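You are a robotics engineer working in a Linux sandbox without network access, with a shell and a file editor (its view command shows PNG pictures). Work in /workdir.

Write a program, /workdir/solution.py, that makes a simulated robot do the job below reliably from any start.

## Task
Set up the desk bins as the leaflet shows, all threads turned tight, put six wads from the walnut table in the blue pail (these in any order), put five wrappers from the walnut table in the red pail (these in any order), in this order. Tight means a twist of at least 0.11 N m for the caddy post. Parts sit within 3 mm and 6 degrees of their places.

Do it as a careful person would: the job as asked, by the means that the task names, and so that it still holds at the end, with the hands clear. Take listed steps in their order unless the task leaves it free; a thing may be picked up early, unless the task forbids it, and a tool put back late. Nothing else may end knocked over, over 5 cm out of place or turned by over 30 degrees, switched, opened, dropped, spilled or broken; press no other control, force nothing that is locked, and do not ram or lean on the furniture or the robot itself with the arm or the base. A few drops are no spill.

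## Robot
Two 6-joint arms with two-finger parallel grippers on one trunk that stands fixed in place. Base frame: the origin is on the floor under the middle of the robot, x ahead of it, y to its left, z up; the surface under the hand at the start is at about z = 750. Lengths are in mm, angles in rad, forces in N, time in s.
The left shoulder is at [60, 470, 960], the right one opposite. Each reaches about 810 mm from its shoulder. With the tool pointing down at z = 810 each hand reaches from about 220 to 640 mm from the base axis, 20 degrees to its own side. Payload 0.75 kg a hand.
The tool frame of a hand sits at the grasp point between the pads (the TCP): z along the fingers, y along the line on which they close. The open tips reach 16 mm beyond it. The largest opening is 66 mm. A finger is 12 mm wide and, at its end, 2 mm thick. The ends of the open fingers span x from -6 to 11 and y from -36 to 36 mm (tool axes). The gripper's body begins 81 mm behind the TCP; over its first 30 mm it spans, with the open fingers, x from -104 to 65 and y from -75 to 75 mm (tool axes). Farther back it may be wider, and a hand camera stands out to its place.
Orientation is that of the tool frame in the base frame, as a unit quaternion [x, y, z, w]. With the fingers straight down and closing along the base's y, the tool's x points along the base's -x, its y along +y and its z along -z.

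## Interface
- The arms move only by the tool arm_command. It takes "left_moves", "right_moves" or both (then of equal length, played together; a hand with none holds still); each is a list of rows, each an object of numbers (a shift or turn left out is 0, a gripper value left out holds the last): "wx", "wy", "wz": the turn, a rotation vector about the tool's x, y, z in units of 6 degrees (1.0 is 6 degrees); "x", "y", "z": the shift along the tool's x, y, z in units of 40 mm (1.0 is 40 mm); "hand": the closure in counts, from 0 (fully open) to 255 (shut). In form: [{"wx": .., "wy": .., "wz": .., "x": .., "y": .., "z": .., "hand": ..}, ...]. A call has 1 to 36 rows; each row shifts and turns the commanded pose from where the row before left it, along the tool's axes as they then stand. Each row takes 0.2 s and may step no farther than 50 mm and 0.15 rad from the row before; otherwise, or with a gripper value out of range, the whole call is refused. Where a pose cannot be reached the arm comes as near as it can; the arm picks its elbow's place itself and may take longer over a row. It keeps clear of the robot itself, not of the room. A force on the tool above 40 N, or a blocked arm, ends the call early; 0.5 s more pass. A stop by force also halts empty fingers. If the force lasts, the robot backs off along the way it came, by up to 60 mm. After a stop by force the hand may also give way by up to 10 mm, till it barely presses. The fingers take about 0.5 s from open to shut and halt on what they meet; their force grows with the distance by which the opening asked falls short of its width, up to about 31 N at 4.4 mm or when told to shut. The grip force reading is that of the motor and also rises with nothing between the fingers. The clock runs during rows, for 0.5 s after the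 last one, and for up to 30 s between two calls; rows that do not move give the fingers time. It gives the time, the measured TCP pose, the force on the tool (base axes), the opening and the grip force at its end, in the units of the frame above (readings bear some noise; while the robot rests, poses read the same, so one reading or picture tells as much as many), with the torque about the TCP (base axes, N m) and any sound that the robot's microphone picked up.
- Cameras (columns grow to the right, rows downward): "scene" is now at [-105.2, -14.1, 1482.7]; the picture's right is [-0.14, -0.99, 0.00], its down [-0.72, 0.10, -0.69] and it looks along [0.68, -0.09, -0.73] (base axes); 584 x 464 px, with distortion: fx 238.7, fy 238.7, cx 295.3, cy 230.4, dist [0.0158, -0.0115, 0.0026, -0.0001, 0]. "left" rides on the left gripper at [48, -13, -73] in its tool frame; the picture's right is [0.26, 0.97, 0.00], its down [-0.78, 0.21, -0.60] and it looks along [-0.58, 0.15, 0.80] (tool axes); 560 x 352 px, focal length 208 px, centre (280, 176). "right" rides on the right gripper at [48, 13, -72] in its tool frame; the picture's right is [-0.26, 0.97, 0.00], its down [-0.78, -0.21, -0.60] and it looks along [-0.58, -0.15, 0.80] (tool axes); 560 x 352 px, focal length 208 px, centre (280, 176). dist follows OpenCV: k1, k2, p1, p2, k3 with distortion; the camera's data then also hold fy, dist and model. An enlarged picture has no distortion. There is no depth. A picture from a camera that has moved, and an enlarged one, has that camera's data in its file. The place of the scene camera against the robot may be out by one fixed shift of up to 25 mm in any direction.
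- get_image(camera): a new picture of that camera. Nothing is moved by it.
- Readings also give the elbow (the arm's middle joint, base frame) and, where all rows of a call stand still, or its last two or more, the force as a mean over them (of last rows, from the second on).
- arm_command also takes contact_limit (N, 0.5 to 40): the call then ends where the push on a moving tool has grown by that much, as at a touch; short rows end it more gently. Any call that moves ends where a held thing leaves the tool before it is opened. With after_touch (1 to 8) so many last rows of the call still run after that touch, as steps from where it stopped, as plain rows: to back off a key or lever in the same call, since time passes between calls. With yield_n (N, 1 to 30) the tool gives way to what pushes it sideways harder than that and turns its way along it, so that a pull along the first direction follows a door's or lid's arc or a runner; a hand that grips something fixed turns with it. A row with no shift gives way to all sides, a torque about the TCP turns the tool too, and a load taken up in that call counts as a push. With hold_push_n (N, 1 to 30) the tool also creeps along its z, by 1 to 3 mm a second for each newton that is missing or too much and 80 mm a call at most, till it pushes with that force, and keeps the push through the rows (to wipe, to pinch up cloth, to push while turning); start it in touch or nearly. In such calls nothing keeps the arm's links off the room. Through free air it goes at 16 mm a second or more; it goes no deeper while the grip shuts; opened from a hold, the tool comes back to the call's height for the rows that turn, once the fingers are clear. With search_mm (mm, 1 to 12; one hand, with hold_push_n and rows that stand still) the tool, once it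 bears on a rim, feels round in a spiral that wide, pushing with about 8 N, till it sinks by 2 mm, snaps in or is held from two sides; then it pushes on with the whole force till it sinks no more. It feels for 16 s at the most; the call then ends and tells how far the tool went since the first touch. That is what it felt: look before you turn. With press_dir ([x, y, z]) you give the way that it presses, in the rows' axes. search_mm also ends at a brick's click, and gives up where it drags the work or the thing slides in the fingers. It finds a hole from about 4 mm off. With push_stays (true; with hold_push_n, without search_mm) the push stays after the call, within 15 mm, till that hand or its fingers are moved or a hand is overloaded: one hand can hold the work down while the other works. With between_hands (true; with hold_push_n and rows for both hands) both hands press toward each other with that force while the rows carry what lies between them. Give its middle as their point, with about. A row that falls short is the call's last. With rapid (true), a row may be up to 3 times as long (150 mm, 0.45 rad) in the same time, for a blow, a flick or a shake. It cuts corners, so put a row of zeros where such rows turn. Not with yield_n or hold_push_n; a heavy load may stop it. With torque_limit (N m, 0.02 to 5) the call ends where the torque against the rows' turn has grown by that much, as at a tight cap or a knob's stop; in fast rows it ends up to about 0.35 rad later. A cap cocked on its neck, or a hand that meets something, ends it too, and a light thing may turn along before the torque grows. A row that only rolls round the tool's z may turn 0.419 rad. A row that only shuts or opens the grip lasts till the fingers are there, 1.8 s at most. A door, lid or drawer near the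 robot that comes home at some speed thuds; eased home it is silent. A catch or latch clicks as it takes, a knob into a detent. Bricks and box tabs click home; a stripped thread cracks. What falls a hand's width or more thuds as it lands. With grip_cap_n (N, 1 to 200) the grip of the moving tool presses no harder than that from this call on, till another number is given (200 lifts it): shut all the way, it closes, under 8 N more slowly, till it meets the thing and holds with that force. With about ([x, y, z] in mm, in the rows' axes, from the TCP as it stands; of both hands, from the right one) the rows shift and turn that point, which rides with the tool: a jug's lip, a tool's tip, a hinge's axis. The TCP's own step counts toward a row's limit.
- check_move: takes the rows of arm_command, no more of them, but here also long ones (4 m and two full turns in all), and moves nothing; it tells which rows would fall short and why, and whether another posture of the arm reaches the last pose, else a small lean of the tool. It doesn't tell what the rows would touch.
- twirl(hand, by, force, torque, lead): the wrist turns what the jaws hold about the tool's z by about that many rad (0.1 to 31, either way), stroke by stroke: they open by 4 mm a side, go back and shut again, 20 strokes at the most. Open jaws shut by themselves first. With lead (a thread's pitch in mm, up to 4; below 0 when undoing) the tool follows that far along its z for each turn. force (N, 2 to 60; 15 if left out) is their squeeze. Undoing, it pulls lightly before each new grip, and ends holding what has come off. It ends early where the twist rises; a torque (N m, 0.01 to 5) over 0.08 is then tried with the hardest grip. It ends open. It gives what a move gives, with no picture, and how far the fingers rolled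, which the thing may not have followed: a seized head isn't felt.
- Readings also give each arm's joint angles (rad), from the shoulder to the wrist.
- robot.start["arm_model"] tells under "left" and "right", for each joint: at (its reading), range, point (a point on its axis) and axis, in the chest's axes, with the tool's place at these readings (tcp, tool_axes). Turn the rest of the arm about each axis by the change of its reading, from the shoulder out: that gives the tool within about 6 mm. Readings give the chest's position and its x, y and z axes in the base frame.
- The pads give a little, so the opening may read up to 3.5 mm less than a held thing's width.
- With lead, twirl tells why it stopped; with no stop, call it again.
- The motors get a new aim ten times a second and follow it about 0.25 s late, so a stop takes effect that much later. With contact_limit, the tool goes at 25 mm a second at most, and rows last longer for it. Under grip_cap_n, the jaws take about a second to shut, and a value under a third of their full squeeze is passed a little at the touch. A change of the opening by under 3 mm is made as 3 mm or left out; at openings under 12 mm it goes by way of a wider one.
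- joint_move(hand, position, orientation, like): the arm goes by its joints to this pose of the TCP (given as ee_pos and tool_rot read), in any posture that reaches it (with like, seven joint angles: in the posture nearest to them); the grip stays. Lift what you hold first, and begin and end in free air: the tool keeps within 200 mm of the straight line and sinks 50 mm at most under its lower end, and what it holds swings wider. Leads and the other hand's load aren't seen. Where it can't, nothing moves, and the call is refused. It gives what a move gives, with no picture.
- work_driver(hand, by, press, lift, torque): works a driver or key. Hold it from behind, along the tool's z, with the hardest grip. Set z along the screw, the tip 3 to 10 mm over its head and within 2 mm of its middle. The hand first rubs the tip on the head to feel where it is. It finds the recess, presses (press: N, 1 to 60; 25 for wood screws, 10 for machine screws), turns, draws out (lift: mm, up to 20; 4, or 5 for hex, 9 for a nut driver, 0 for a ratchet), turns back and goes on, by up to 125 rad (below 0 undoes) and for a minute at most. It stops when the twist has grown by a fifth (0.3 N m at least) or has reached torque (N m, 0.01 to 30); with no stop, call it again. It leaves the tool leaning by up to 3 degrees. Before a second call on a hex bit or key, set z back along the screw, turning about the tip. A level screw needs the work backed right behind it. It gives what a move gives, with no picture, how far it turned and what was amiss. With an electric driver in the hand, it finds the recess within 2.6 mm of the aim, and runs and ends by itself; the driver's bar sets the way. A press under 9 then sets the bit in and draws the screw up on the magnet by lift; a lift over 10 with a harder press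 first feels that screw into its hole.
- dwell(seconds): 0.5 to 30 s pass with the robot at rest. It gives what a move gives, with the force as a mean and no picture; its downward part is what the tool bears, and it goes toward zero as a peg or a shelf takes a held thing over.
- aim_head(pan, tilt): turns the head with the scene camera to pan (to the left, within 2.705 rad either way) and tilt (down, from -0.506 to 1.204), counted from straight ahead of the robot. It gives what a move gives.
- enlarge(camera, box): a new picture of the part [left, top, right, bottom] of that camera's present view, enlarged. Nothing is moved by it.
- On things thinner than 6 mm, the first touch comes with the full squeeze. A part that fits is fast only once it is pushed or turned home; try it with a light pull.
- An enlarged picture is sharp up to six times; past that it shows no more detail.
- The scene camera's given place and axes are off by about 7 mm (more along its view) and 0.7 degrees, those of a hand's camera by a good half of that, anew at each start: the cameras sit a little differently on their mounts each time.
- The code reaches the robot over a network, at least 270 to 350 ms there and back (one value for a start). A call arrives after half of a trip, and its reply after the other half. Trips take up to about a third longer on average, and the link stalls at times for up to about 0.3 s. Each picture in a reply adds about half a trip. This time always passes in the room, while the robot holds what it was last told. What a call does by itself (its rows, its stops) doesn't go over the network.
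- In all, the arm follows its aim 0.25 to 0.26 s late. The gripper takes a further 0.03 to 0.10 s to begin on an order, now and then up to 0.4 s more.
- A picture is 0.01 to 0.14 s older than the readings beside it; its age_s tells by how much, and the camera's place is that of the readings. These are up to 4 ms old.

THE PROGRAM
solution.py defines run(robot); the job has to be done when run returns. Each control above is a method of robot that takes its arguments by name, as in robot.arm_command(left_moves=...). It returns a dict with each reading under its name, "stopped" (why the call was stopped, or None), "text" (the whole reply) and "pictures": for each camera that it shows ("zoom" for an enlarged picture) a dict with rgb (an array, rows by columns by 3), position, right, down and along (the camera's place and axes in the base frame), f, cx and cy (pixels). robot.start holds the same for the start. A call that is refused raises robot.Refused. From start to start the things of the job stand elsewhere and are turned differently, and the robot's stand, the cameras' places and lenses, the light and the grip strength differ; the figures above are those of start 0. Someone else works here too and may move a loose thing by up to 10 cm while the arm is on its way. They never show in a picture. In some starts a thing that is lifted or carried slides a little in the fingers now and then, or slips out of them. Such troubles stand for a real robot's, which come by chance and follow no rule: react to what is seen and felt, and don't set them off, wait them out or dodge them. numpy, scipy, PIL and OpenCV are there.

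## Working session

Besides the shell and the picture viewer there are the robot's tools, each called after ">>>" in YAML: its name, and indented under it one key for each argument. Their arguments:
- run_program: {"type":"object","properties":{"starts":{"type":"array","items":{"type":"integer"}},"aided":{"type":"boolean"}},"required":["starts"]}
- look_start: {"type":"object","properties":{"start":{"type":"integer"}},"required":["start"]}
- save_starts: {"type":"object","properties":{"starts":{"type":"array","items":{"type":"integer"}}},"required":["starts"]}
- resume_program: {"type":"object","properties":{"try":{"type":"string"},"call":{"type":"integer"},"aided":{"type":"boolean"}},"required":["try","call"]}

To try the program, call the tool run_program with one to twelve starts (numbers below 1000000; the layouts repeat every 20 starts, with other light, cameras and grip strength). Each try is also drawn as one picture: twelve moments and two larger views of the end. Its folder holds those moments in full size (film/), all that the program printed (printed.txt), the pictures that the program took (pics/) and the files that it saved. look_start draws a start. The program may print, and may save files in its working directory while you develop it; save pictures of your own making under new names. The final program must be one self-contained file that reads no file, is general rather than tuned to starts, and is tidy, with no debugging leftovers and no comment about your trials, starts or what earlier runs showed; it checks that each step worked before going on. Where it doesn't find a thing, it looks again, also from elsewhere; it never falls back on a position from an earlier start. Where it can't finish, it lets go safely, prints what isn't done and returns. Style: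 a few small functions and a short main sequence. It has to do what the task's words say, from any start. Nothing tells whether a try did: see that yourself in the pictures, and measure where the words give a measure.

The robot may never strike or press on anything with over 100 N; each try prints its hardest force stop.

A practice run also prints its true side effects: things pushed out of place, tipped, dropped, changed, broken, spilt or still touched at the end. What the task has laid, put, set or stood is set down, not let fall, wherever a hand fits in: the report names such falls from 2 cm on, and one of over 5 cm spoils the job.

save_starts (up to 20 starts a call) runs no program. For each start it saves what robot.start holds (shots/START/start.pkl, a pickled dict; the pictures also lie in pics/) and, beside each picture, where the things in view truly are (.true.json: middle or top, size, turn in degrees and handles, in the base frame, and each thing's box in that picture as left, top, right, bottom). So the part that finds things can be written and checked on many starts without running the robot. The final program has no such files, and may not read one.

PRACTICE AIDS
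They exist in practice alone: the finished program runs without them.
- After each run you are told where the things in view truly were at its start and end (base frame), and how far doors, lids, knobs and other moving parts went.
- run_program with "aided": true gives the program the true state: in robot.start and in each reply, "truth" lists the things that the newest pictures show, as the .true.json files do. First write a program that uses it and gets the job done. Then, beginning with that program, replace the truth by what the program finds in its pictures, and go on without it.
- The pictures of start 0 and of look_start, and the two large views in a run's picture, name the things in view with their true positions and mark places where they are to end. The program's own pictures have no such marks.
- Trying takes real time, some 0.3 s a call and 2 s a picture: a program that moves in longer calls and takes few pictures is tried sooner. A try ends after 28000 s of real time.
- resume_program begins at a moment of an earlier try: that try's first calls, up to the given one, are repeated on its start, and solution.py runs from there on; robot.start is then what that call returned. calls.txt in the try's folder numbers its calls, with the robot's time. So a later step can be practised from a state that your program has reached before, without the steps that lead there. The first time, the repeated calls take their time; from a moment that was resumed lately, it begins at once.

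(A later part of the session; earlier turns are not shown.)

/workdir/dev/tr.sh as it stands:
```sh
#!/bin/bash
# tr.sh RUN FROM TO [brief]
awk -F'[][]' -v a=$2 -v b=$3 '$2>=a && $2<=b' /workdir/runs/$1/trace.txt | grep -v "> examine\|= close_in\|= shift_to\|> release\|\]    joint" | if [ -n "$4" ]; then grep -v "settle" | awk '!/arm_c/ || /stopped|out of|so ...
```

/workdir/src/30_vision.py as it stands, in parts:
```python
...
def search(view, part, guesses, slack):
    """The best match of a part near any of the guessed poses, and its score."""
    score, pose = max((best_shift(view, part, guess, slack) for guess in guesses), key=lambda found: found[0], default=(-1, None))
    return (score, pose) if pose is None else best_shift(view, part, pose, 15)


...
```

```bash
cd /workdir && W=110 dev/tr.sh 082_start137 440 454 | grep "arm_c\|joint"; W=130 dev/tr.sh 082_start137 456 734 b | grep "fit yellow ring\|## tr\|> set_down\|> close_in" | awk '{k=$1 $2; if(k!=p)print; p=k}' | sed 's/ d \[.*\] share/ share/' | head -42
```

```text
[441] arm_c l n=4 p=[361.4 140.9 899.3] F=[-2.9 2.5 -0.4] w=8.6 T=0.02 t=749.4
[442] arm_c l n=4 p=[361.1 151.4 908.8] F=[ 3.9 -4.5 -1. ] w=8.6 T=-0.01 t=751.1
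[443] arm_c l n=1 p=[360.9 151.6 908.8] F=[ 3.6 -4.6 -0.2] w=8.6 T=0.07 t=752.1
[444] arm_c l n=26 p=[ 278.7 518.3 1081.8] F=[ 2.4 -0.5 2.6] w=6.6 T=0.0 t=758.3
[453] arm_c l n=13 p=[454.6 546.6 790.8] F=[-2.2 -1.6 0.1] w=6.6 T=-0.01 t=768.2
[465] > set_down left <[436. 668. 750.] y90.0 t0.0>
[468] fit yellow ring <[440.9 668.3 786.2] y89.6 t1.0> share 0.25 TRUE [444, 661, 810] y-107 t22
[473] > close_in left yellow ring . <[-49.9 28.8 19. ] y-120.0 t0.0>
[476] fit yellow ring <[434.1 668.4 755.1] y90.1 t0.2> share 0.51 TRUE [441, 664, 758] y-107 t0
[484] fit yellow ring <[348.6 97.1 905. ] y-30.3 t8.5> share 0.89 TRUE [349, 94, 911] y130 t10
[496] fit yellow ring <[358.7 78.4 891. ] y-30.3 t8.8> share 0.88 TRUE [359, 75, 896] y129 t10
[500] fit yellow ring <[357.3 88.9 903.5] y-30.1 t8.1> share 0.91 TRUE [358, 85, 908] y130 t9
[509] fit yellow ring <[357.8 78. 891. ] y-30.0 t9.2> share 0.87 TRUE [358, 74, 896] y130 t10
[513] fit yellow ring <[354. 89.8 903.6] y-30.0 t8.3> share 0.90 TRUE [355, 86, 908] y130 t9
[522] fit yellow ring <[357.9 82.1 882.7] y-30.5 t7.9> share 0.67 TRUE [358, 77, 887] y130 t13
[524] ## trouble mount yellow ring . : the yellow ring does not go into its place
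[534] > set_down left <[457. 626. 750.] y-45.0 t0.0>
[537] fit yellow ring <[459.8 624.3 774. ] y-45.1 t0.4> share 0.61 TRUE [468, 620, 779] y114 t2
[542] > close_in left yellow ring . <[-28.8 -49.9 19. ] y150.0 t0.0>
[545] fit yellow ring <[457.3 627. 756.5] y-44.8 t0.7> share 0.58 TRUE [465, 622, 758] y115 t0
[553] fit yellow ring <[355.2 93.1 901.9] y-150.8 t8.3> share 0.49 TRUE [355, 90, 912] y11 t12
[565] fit yellow ring <[357. 81.4 887.7] y-151.1 t9.3> share 0.97 TRUE [356, 78, 895] y9 t10
[569] fit yellow ring <[356.7 94.1 900.9] y-150.6 t7.7> share 0.97 TRUE [356, 90, 908] y9 t8
[579] fit yellow ring <[359.6 83.1 888.2] y-150.8 t9.5> share 0.98 TRUE [359, 80, 895] y9 t10
[583] fit yellow ring <[359. 96. 901.6] y-150.4 t8.3> share 0.97 TRUE [359, 93, 908] y9 t9
[595] fit yellow ring <[363.3 80.4 889.6] y-150.9 t10.2> share 0.96 TRUE [363, 77, 896] y9 t11
[597] ## trouble mount yellow ring . : the yellow ring does not go into its place
[607] > set_down left <[310. 647. 750.] y0.0 t0.0>
[610] fit yellow ring <[314.8 652.5 778.5] y-0.2 t0.5> share 0.36 TRUE [318, 646, 801] y157 t21
[615] > close_in left yellow ring . <[-14.9 55.6 19. ] y-165.0 t0.0>
[618] fit yellow ring <[306. 650.8 758.4] y-0.7 t0.6> share 0.40 TRUE [313, 646, 758] y158 t0
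[628] fit yellow ring <[355.5 92.9 908.9] y-60.1 t10.3> share 0.88 TRUE [355, 89, 917] y96 t11
[640] fit yellow ring <[357.9 74.1 882.1] y-60.5 t8.0> share 0.13 TRUE [362, 75, 916] y95 t35
[640] ## trouble mount yellow ring . : the yellow ring is not seen in the hand
[650] > set_down left <[457. 626. 750.] y45.0 t0.0>
[653] fit yellow ring <[458.2 624. 768.1] y44.8 t0.5> share 0.09 TRUE [462, 620, 808] y-155 t30
[653] ## trouble in recover: the yellow ring is not seen in the hand
[664] > set_down left <[352. 248. 750.] y-45.0 t0.0>
[667] fit yellow ring <[349.5 239. 780.2] y-44.7 t0.8> share 0.07 TRUE [358, 236, 812] y116 t29
[667] ## trouble in recover: the yellow ring is not seen in the hand
[677] > set_down left <[415. 269. 750.] y0.0 t0.0>
[680] fit yellow ring <[420.8 263.8 772.9] y-0.0 t1.1> share 0.12 TRUE [422, 261, 812] y160 t30
[680] ## trouble in recover: the yellow ring is not seen in the hand
[690] > set_down left <[352. 248. 750.] y-45.0 t0.0>
[693] fit yellow ring <[351.5 236.1 779. ] y-44.9 t1.2> share 0.10 TRUE [359, 233, 811] y115 t29
[693] ## trouble in recover: the yellow ring is not seen in the hand
[703] > set_down left <[352. 248. 750.] y-45.0 t0.0>
```

```bash
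cd /workdir && cat > /tmp/rg2.py <<'EOF'
import re,glob,os,numpy as np
np.set_printoptions(precision=1,suppress=True,linewidth=200)
num=r'\s*([-\d.]+)\s+([-\d.]+)\s+([-\d.]+)\s*'
R=[]
for d in sorted(sum((glob.glob(f'runs/{k}_start*') for k in ('071','072','079','081','082')),[])):
    T={}
    for l in open(d+'/trace.txt'):
        m=re.search(r'fit ([a-z ]+) <\['+num+r'\].*share ([\d.]+) TRUE \[(-?\d+), (-?\d+), (-?\d+)\] y(-?\d+)',l)
        if m: T[m[1]]=np.array([float(m[k]) for k in (6,7,9)])
        m=re.search(r'\[(\d+)\]\s+is_down ([a-z ]+) (True|False) ([-\d.]+)<([\d.]+) \[\s*([-\d.]+)\s+([-\d.]+)',l)
        if m and m[2] in T and float(m[5])!=9:
            n=m[2];c=T['caddy'];a=np.radians(c[2]);f=lambda x,y:c[:2]+[x*np.cos(a)-y*np.sin(a),x*np.sin(a)+y*np.cos(a)]
            ref={'knob':f(0,14),'yellow ring':T.get('blue pail',c)[:2],'green ring':T.get('red pail',c)[:2],'blue pail':f(-80,14),'red pail':f(80,14)}.get(n)
            if ref is not None: R.append((os.path.basename(d),int(m[1]),n,m[3]=='True',np.array([float(m[6]),float(m[7])]),T[n][:2]-ref))
for n in ('knob','blue pail','red pail','yellow ring','green ring'):
    S=[r for r in R if r[2]==n];G=[r for r in S if r[3]];B=[r for r in S if not r[3]]
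    print(n,len(G),len(B),'good meas',np.mean([r[4] for r in G],0),np.std([r[4] for r in G],0),'true',np.mean([r[5] for r in G],0))
    for r in B[:14] if 'ring' not in n else B: print('   ',r[0][9:],r[1],'meas',r[4],'true',r[5],end='')
    print()
EOF
python3 /tmp/rg2.py
```

```text
knob 56 11 good meas [-0.1  0.2] [0.4 0.7] true [-0.4  0.2]
    98 334 meas [-2.   0.6] true [-2.  1.]    114 414 meas [ 1.8 -0.9] true [ 1.  -1.3]    114 426 meas [ 1.2 -3.4] true [-1.  -3.3]    114 436 meas [ 1.3 -1.3] true [ 1.  -2.3]    114 445 meas [ 2.1 -3.7] true [ 1.  -5.3]    114 455 meas [ 1.6 -1.8] true [ 1.  -1.3]    114 466 meas [ 2.  -1.5] true [ 2.  -2.3]    114 485 meas [-0.3 -3.2] true [-1.  -2.3]    114 497 meas [-0.4 -3.7] true [-4.  -3.3]    114 510 meas [-1.  -2.2] true [-1.  -2.3]    114 521 meas [-0.8 -4.2] true [-2.  -5.3]
blue pail 56 1 good meas [-0.7  0.8] [1.3 1.2] true [-0.9  0.6]
    107 392 meas [-6.6  1. ] true [-2.  1.]
red pail 56 0 good meas [-0.8 -0.9] [0.9 1.1] true [-1.  -0.5]

yellow ring 54 20 good meas [-0.4  0.5] [0.9 1. ] true [-0.9  1.1]
    85 456 meas [ 3.2 -1.2] true [3. 0.]    85 470 meas [ 2.  -1.6] true [ 0. -1.]    87 554 meas [ 0.9 -2. ] true [ 1. -1.]    106 406 meas [-1.1  0.6] true [-2.  3.]    106 419 meas [2.3 0.6] true [-1.  1.]    117 359 meas [ 2.7 -2. ] true [ 3. -2.]    117 373 meas [ 6.8 -0.7] true [ 5. -1.]    130 600 meas [ 1.9 -1. ] true [0. 0.]    130 614 meas [ 1.5 -0.6] true [0. 0.]    131 491 meas [ 1.9 -1.1] true [-1.  0.]    131 504 meas [ 3.9 -1.8] true [ 0. -1.]    137 411 meas [2.3 0.9] true [3. 3.]    137 426 meas [1.1 1.4] true [0. 3.]    137 440 meas [1.2 1.7] true [2. 3.]    137 496 meas [1.  0.5] true [3. 0.]    137 509 meas [ 2.3 -0.9] true [ 2. -1.]    137 522 meas [-1.3 -0.6] true [1. 2.]    137 565 meas [0.3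 1.1] true [-1.  3.]    137 579 meas [1.4 1.2] true [1. 5.]    137 595 meas [1.5 1.2] true [5. 2.]
green ring 54 9 good meas [-0.6 -0.5] [0.6 0.7] true [-0.4 -1.2]
    121 1764 meas [1.1 2.6] true [3. 1.]    121 1779 meas [1.8 3.3] true [1. 2.]    121 1793 meas [0.8 3.4] true [2. 2.]    121 1838 meas [2.8 3. ] true [5. 1.]    122 513 meas [1.1 2.4] true [0. 1.]    122 526 meas [2.9 2.7] true [1. 2.]    122 539 meas [1.9 3.1] true [3. 2.]    122 581 meas [ 3.9 -0.8] true [3. 0.]    122 594 meas [4.4 0.2] true [2. 0.]
```

```bash
cd /workdir && grep -E "^\[(640|653|667|680)\]   fit yellow" runs/082_start137/trace.txt | sed 's/ d \[.*\] share/ share/; s/fit yellow ring//' | cut -c1-90; sed -n '/^def screw_post/,/^def sight_owl/p;/^def slot_sign/,$p' src/80_steps.py; W=390 dev/pic.py 082_start137:638,639,640,652 4
```

```text
[640]    <[357.9  74.1 882.1] y-60.5 t8.0> share 0.13 TRUE [362, 75, 916] y95 t35
[640]    <[348.5  79.  907.1] y-59.9 t30.1> share 0.20 TRUE [362, 75, 916] y95 t35
[640]    <[351.7  78.5 902.8] y-56.1 t32.0> share 0.16 TRUE [362, 75, 916] y95 t35
[640]    <[358.2  79.2 909.4] y-65.3 t35.1> share 0.59 TRUE [362, 75, 916] y95 t35
[640]    <[361.1  76.1 889.1] y-49.3 t33.8> share 0.14 TRUE [362, 75, 916] y95 t35
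[640]    <[357.   79.1 903.6] y-68.7 t32.4> share 0.32 TRUE [362, 75, 916] y95 t35
[653]    <[458.2 624.  768.1] y44.8 t0.5> share 0.09 TRUE [462, 620, 808] y-155 t30
[653]    <[462.8 625.  766.5] y43.7 t17.2> share 0.16 TRUE [462, 620, 808] y-155 t30
[653]    <[462.2 622.3 783.6] y48.4 t21.8> share 0.14 TRUE [462, 620, 808] y-155 t30
[653]    <[461.6 621.  773.7] y46.7 t13.9> share 0.12 TRUE [462, 620, 808] y-155 t30
[653]    <[461.1 625.9 777.1] y53.3 t29.0> share 0.15 TRUE [462, 620, 808] y-155 t30
[653]    <[457.7 606.  785.6] y33.5 t41.3> share 0.32 TRUE [462, 620, 808] y-155 t30
[667]    <[349.5 239.  780.2] y-44.7 t0.8> share 0.07 TRUE [358, 236, 812] y116 t29
[667]    <[352.9 238.9 802.4] y-45.9 t23.0> share 0.29 TRUE [358, 236, 812] y116 t29
[667]    <[351.6 237.  799.7] y-43.8 t20.1> share 0.23 TRUE [358, 236, 812] y116 t29
[667]    <[353.9 239.2 802.1] y-47.9 t25.9> share 0.39 TRUE [358, 236, 812] y116 t29
[667]    <[355.1 234.5 780.6] y-40.8 t27.6> share 0.16 TRUE [358, 236, 812] y116 t29
[667]    <[350.7 238.2 789.7] y-50.4 t27.2> share 0.27 TRUE [358, 236, 812] y116 t29
[680]    <[420.8 263.8 772.9] y-0.0 t1.1> share 0.12 TRUE [422, 261, 812] y160 t30
[680]    <[424.5 262.7 778.9] y-3.3 t26.5> share 0.17 TRUE [422, 261, 812] y160 t30
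[680]    <[424.5 264.4 779.9] y5.4 t27.2> share 0.19 TRUE [422, 261, 812] y160 t30
[680]    <[426.3 263.1 762.8] y0.3 t15.3> share 0.17 TRUE [422, 261, 812] y160 t30
[680]    <[423.9 262.9 781.6] y7.6 t26.6> share 0.21 TRUE [422, 261, 812] y160 t30
[680]    <[408.6 251.9 793. ] y-11.6 t41.0> share 0.26 TRUE [422, 261, 812] y160 t30
def screw_post(bench):
    arm, grips = bench.right, GRIPS['post'].upright()
    if POST not in bench.mounted:
        pick_for(bench, POST, grips, arm, any_way_round(seat(bench, POST)))
        places = seat(bench, POST) @ spin(Z, np.arange(0, 360, 5) * DEG)
        place = put_in(bench, arm, places[abs(arm.angles_for(holding(arm, places))[:, 5] + STROKE - 0.2).argmin()], STUD)
        bench.mounted.add(POST)
    elif arm.load is not POST:
        choice = choose(bench, POST, grips, [arm])
        if not (choice and close_in(bench, arm, POST, grips, choice[1])):
            raise Trouble('the post cannot be taken again')
    screw_tight(arm)
    let_go(bench, arm)


def snap_knob(bench, knob):
    arm, places = arm_to_mount(bench, knob), any_way_round(seat(bench, knob))
    pick_for(bench, knob, GRIPS['knob'], arm, places)
    arm.snapped = False
    place = put_in(bench, arm, best_place(bench, arm, places), 12)
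    if not snap_home(arm, holding(arm, place)):
        lift_off(bench, arm, place, 15)
        raise Trouble('the knob does not snap home')
    let_go(bench, arm)


def sight_owl(bench, pail):
def slot_sign(bench, sign):
    """The right hand takes it from the rack; the left one puts the blue sign in, as only it has room there."""
    arm, place = bench.left if sign is BLUE_SIGN else bench.right, seat(bench, sign) @ slide(y=-1.3)
    meeting = seat(bench, POST) @ slide(0, -70, 205)
    if arm.load is not sign:
        pick_for(bench, sign, GRIPS['sign'], bench.right, (meeting if arm is bench.left else place)[None])
    if arm.load is not sign:
        hand_over(bench, bench.right, arm, sign_grips(-1), meeting, place)
    stand_in(bench, arm, [place], SLOT_TOP - PLATE, hook_in)

Traceback (most recent call last):
  File "/workdir/dev/pic.py", line 15, in <module>
    L=[(255*(cv2.imread(P[calls.index(int(c))])/255.)**.75).astype(np.uint8)]
                          ~~~~~~~~~~~^^^^^^^^
ValueError: 638 is not in list
```

View /tmp/m.png

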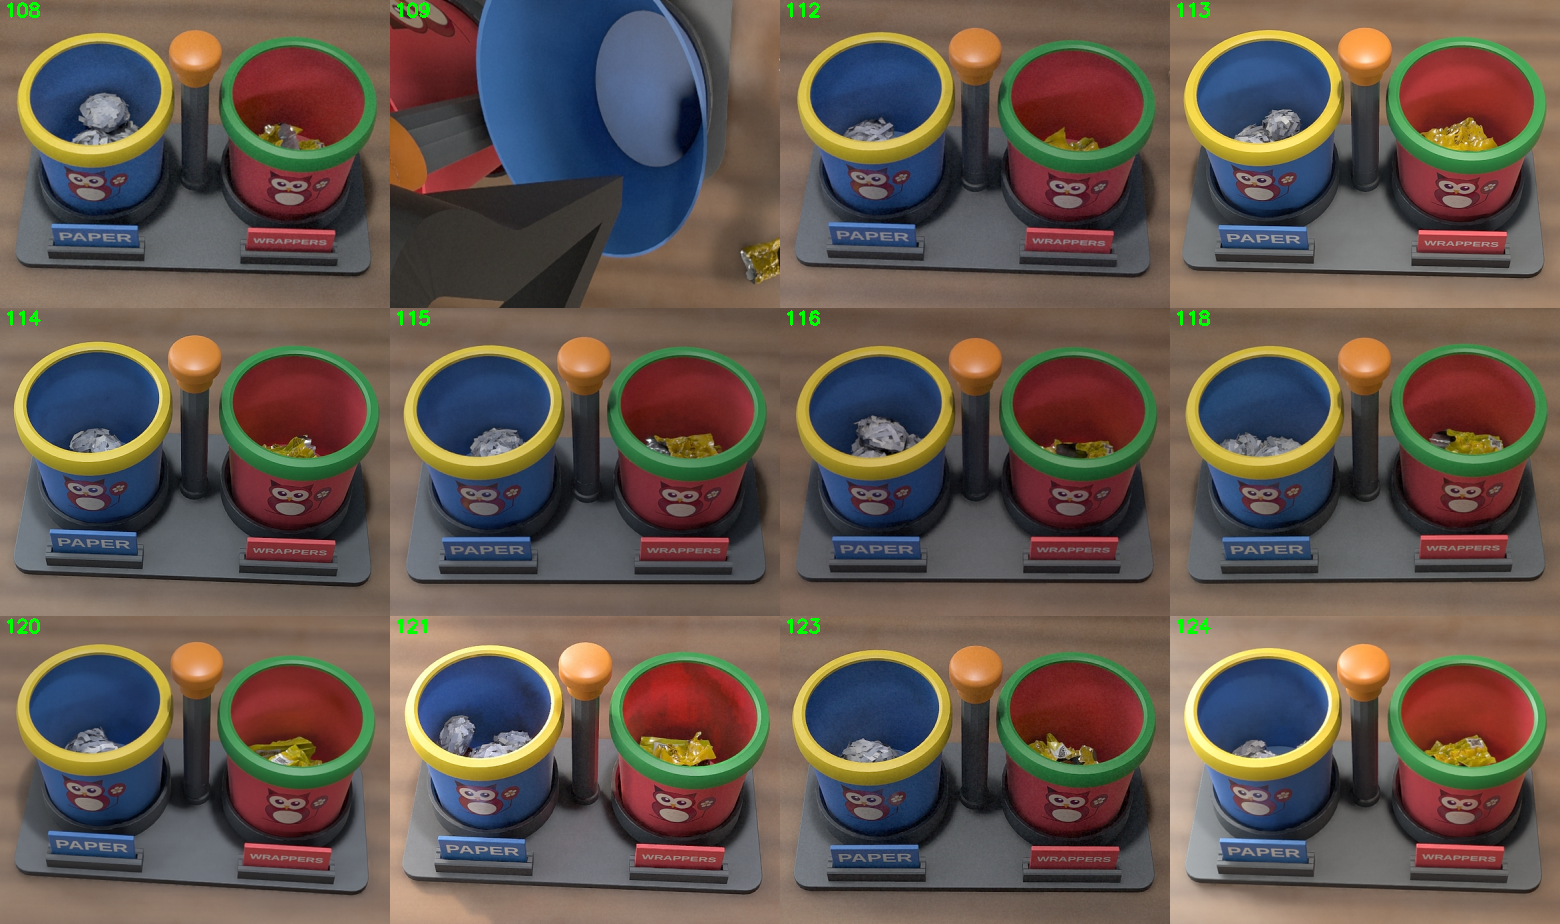

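```bash
cd /workdir; rm -rf /tmp/src_082; cp -r src /tmp/src_082; wc -l src/*; cat src/80_steps*
```

```text
   103 src/10_geometry.py
   134 src/20_shapes.py
   312 src/30_vision.py
   271 src/40_arm.py
   141 src/50_bench.py
   219 src/60_routes.py
   354 src/70_handling.py
    64 src/72_raking.py
    84 src/75_caddy.py
   290 src/80_steps.py
    97 src/85_litter.py
    78 src/90_main.py
  2147 total
# ---------------------------------------------------------------- the leaflet's steps

SEARCH = np.array([(0, 0), (-1.3, 0), (1.3, 0), (0, -1.5), (0, 1.5), (0, 0)])
STROKE, TIP, STUD = 2.85, 8 * DEG, 10.5
PAIL_IN_WELL = replace(GRIPS['pail'].upright(), widths=(0.3, 16))
TIGHT, AMPLY_TIGHT = 0.16, 0.24  # N m; both leave room for the error of the reading


def seat(bench, part):
    return bench.poses[CADDY] @ SEATS[part]


def any_way_round(place):
    return place @ spin(Z, ALL_ROUND[::2])


def height_above(arm, place):
    """How far the highest point of the load's foot is above its place."""
    off = change_between(place, arm.pose @ arm.load_pose)
    return off[Z] + arm.load.radius * np.hypot(*off[3:5])


def see_past_load(bench, arm, part):
    """A part's pose as both cameras show it past the loaded hand."""
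    guess, shape = bench.poses[part], bench.shape(part)
    views = arm.look(apply(guess, shape.corners)), bench.look(apply(guess, shape.corners))
    for view in views:
        view.hidden |= cv2.dilate(view.silhouette(arm.load, arm.pose @ arm.load_pose), disc(7))
    pose, share = fit([(view, shape) for view in views], guess, ON_TABLE)
    if share < 0.45:
        raise Trouble(f'the {part.name} is no longer where it was')
    return pose


def check_caddy(bench, arm):
    """Looks where the caddy is; gives how it has moved."""
    before = bench.poses[CADDY]
    bench.place_caddy(see_past_load(bench, arm, CADDY))
    return bench.poses[CADDY] @ inverse(before)


def clear_of_knob(bench, place):
    return slide(*0.15 * (place - seat(bench, POST))[:2, 3]) @ place


def lift_off(bench, arm, place, above):
    arm.go(holding(arm, place, above), 6)
    arm.go(holding(arm, clear_of_knob(bench, place), above + 10), 6)


def measure_up(bench, arm, place, above):
    """Brings the load over its place on the caddy and measures both; gives that place as it is now seen."""
    park(bench)
    travel(bench, arm, arm.angles_for(holding(arm, clear_of_knob(bench, place), above)))
    locate_load(bench, arm)
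    place = check_caddy(bench, arm) @ place
    for pail, ring in RING_OF.items():
        if arm.load is ring:  # a pail has play in its well
            place = slide(*(see_past_load(bench, arm, pail) - place)[:2, 3]) @ place
    return place


def push_down(arm, place, above, force):
    """Lowers the load to so far above its place and then bears on it."""
    arm.go(holding(arm, place, above), 4)
    arm.follow([arm.angles_for(holding(arm, place, above))], 5, push=force)


def is_down(bench, arm, place, height):
    """Tells whether the load is over its place and less than so far above it; all but the post may have swivelled in the fingers."""
    if arm.load is not POST:
        locate_load(bench, arm, hidden_foot(arm.load))
    return height_above(arm, place) < height and distance(arm.pose @ arm.load_pose, place) < 6


def put_in(bench, arm, place, mouth):
    """Brings the load past the mouth of its seat, which is so far above its place; it tries round about if it bears on the rim.

    Gives the place where it has gone in.
    """
    for shift in SEARCH[:3] if arm.load in RINGS else SEARCH:
        place = measure_up(bench, arm, place, mouth + 16)
        aim = slide(*shift + bench.vary(0.5, 2)) @ place
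        arm.go(holding(arm, aim, mouth + 6))
        arm.settle(holding(arm, aim, mouth + 6))
        push_down(arm, aim, mouth - 5.5, 2)
        if is_down(bench, arm, aim, mouth - 1.5):
            return aim
        lift_off(bench, arm, aim, mouth + 6)
    raise Trouble(f'the {arm.load.name} does not go into its place')


def hook_in(bench, arm, place, mouth, offsets=(-3.3, 2.5)):
    """Puts the load's held end in first, as a tipped edge finds its way; then draws that end to its stop and levels the load.

    The offsets toward the held end are those at which it enters and to which it is drawn.
    """
    to_hand = unit(inverse(arm.load_pose)[:3, 3] * [1, 1, 0])
    tipped = nudged(slide(z=arm.load.radius * TIP), np.r_[0, 0, 0, TIP * np.cross([0, 0, 1], to_hand)])
    entry, drawn = slide(*offsets[0] * to_hand) @ tipped, slide(*offsets[1] * to_hand)
    place = put_in(bench, arm, place @ entry, mouth) @ inverse(entry)
    arm.go(holding(arm, place @ drawn @ tipped, mouth - 6), 3)
    arm.go(holding(arm, place @ drawn, mouth - 6), 3)
    return place


def snap_home(arm, tool):
    """Bears down from this pose ever harder; tells whether a snap was heard."""
    for force in (12, 18, 24, 30, 35):
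        if arm.snapped or arm.follow([arm.angles_for(tool)], 5, push=force):
            break
    arm.relax()
    return arm.snapped


def let_go(bench, arm):
    bench.mounted.add(arm.load)
    release(bench, arm, grips_of(arm.load).opening)


def mount(bench, part, put):
    """Puts a part in its seat, and looks whether it has stayed there."""
    if part not in bench.mounted:
        put(bench, part)
    look_round(bench)
    place = seat(bench, part)
    pose, share = fit([(bench.look(apply(place, part.corners)), bench.shape(part))], place, ON_TABLE)
    if share < 0.35 or distance(pose, place) > 7:
        bench.mounted.remove(part)
        raise Trouble(f'the {part.name} has not stayed in its seat')


def stand_in(bench, arm, places, mouth, enter=put_in):
    """Puts the load in its seat and lets go once it is seen to be down."""
    place = enter(bench, arm, best_place(bench, arm, places), mouth)
    push_down(arm, place, 1, 0)
    if not is_down(bench, arm, place, 9):
        lift_off(bench, arm, place, mouth + 8)
        raise Trouble(f'the {arm.load.name} does not go all the way down')
    let_go(bench, arm)


def shift_grip(arm):
    arm.relax()
    arm.grip(36)
    arm.roll(-STROKE, 0.4)
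    if arm.grip(0) < GRIPS['post'].widths[0]:
        arm.load = None
        arm.back_out(66)
        raise Trouble('the fingers have lost the post')


def tighten(arm, friction):
    """Turns on in small steps while it bears down, so that the caddy stays; gives the highest twist that has lasted."""
    arm.go(slide(z=-1) @ arm.pose, 4, push=8)
    twists, lasting = [0, 0, 0], 0
    while len(twists) < 23 and lasting < AMPLY_TIGHT:
        arm.roll(arm.aim[5] + 0.04, 0.04)
        twists.append(arm.twist - friction)
        lasting = max(lasting, np.mean(twists[-4:]))
    arm.relax()
    return lasting


def screw_tight(arm):
    """Turns the load clockwise, stroke by stroke, till the twist is well above that of the wrist's own friction."""
    friction = []
    for _ in range(20):
        arm.go(slide(z=-1) @ arm.pose, 4, push=4)  # lest the thread lift the caddy and take it along
        if not arm.roll(STROKE, 0.3, torque_limit=0.06):
            friction.append(arm.twist)
        else:
            if arm.angles[5] > STROKE - 1.3:
                shift_grip(arm)
            if tighten(arm, max(np.median(friction or 0.08), 0)) > TIGHT:
                return
        if arm.angles[5] > STROKE - 0.5:
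            shift_grip(arm)
    raise Trouble('the post does not come tight')


def arm_to_mount(bench, part):
    """The arm that holds the part, or is nearer to its seat, or to the part itself where that hardly differs."""
    return min(bench.arms, key=lambda arm: -1 if arm.load is part else distance(arm.shoulder, seat(bench, part))
               + 0.15 * distance(arm.shoulder, bench.poses.get(part, seat(bench, part))))


def screw_post(bench):
    arm, grips = bench.right, GRIPS['post'].upright()
    if POST not in bench.mounted:
        pick_for(bench, POST, grips, arm, any_way_round(seat(bench, POST)))
        places = seat(bench, POST) @ spin(Z, np.arange(0, 360, 5) * DEG)
        place = put_in(bench, arm, places[abs(arm.angles_for(holding(arm, places))[:, 5] + STROKE - 0.2).argmin()], STUD)
        bench.mounted.add(POST)
    elif arm.load is not POST:
        choice = choose(bench, POST, grips, [arm])
        if not (choice and close_in(bench, arm, POST, grips, choice[1])):
            raise Trouble('the post cannot be taken again')
    screw_tight(arm)
    let_go(bench, arm)


def snap_knob(bench, knob):
    arm, places = arm_to_mount(bench, knob), any_way_round(seat(bench, knob))
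    pick_for(bench, knob, GRIPS['knob'], arm, places)
    arm.snapped = False
    place = put_in(bench, arm, best_place(bench, arm, places), 12)
    if not snap_home(arm, holding(arm, place)):
        lift_off(bench, arm, place, 15)
        raise Trouble('the knob does not snap home')
    let_go(bench, arm)


def sight_owl(bench, pail):
    """Measures a pail's pose with its yaw; an owl that does not show is taken to be on the far side."""
    view = bench.look(apply(bench.poses[pail], pail.corners))
    pose, share = fit([(view, bench.shape(pail))], bench.poses[pail], ON_TABLE)
    if share < 0.5:
        raise Trouble(f'the {pail.name} is no longer where it was')
    owl = find_owl(view, pose)
    bench.poses[pail] = pose @ spin(Z, np.pi / 2 - yaw_of(pose)) if owl is None else owl
    return owl is not None


def stand_pail(bench, pail):
    arm, grips, places = arm_to_mount(bench, pail), GRIPS['pail'], any_way_round(seat(bench, pail))
    if pail in bench.poses and sight_owl(bench, pail) and choose(bench, pail, grips, [arm], places[:1]):
        places = places[:1]
    pick_for(bench, pail, grips, arm, places)
    stand_in(bench, arm, places, WELL_TOP - PLATE)


def face_front(bench, pail, slack):
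    """Turns the pail in its well till its owl looks to the front."""
    for _ in range(8):
        park(bench)
        seen = sight_owl(bench, pail)
        turn = wrap(yaw_of(seat(bench, pail)) - yaw_of(bench.poses[pail])) if seen else 90 * DEG
        if abs(turn) < slack:
            return
        slack = 2.5 * DEG
        for share in (1, 0.5):
            if lead_to(bench, pail, PAIL_IN_WELL, bench.poses[pail] @ spin(Z, share * turn)):
                break
    raise Trouble(f"the {pail.name}'s owl does not come to the front")


def owls_to_front(bench, slack):
    for pail in (BLUE_PAIL, RED_PAIL):
        face_front(bench, pail, slack)


def lay_ring(bench, ring):
    arm, places = arm_to_mount(bench, ring), any_way_round(seat(bench, ring))
    pick_for(bench, ring, GRIPS['ring'], arm, places)
    hook_in(bench, arm, best_place(bench, arm, places), 12, (0, -6))
    let_go(bench, arm)


def press_ring(bench, ring):
    """The open fingers go into the ring as a cone, so that they push it straight down."""
    arm = arm_to_mount(bench, ring)
    tools = seat(bench, ring) @ from_above(all_round(0, -3)[:12], UPRIGHT)
    angles = arm.angles_for(tools)
    gaps = bench.room(dict.fromkeys((ring, BLUE_PAIL, RED_PAIL))).clearance(arm, angles, 66, enough=15)
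    tool = tools[np.argmax(gaps / 15 + np.minimum(leeway(angles), 0.3) - 0.05 * abs(angles[:, 5] - arm.angles[5]))]
    arm.grip(66)
    travel(bench, arm, arm.angles_for(tool @ slide(z=-45)))
    examine(bench, arm, ring)
    tool = bench.poses[ring] @ inverse(seat(bench, ring)) @ tool
    arm.snapped = False
    arm.go(tool, 6)
    snapped = snap_home(arm, tool)
    arm.grip(45)
    arm.go(tool @ slide(z=-50))
    if not snapped:
        raise Trouble(f'the {ring.name} does not snap home')


def slot_sign(bench, sign):
    """The right hand takes it from the rack; the left one puts the blue sign in, as only it has room there."""
    arm, place = bench.left if sign is BLUE_SIGN else bench.right, seat(bench, sign) @ slide(y=-1.3)
    meeting = seat(bench, POST) @ slide(0, -70, 205)
    if arm.load is not sign:
        pick_for(bench, sign, GRIPS['sign'], bench.right, (meeting if arm is bench.left else place)[None])
    if arm.load is not sign:
        hand_over(bench, bench.right, arm, sign_grips(-1), meeting, place)
    stand_in(bench, arm, [place], SLOT_TOP - PLATE, hook_in)
```

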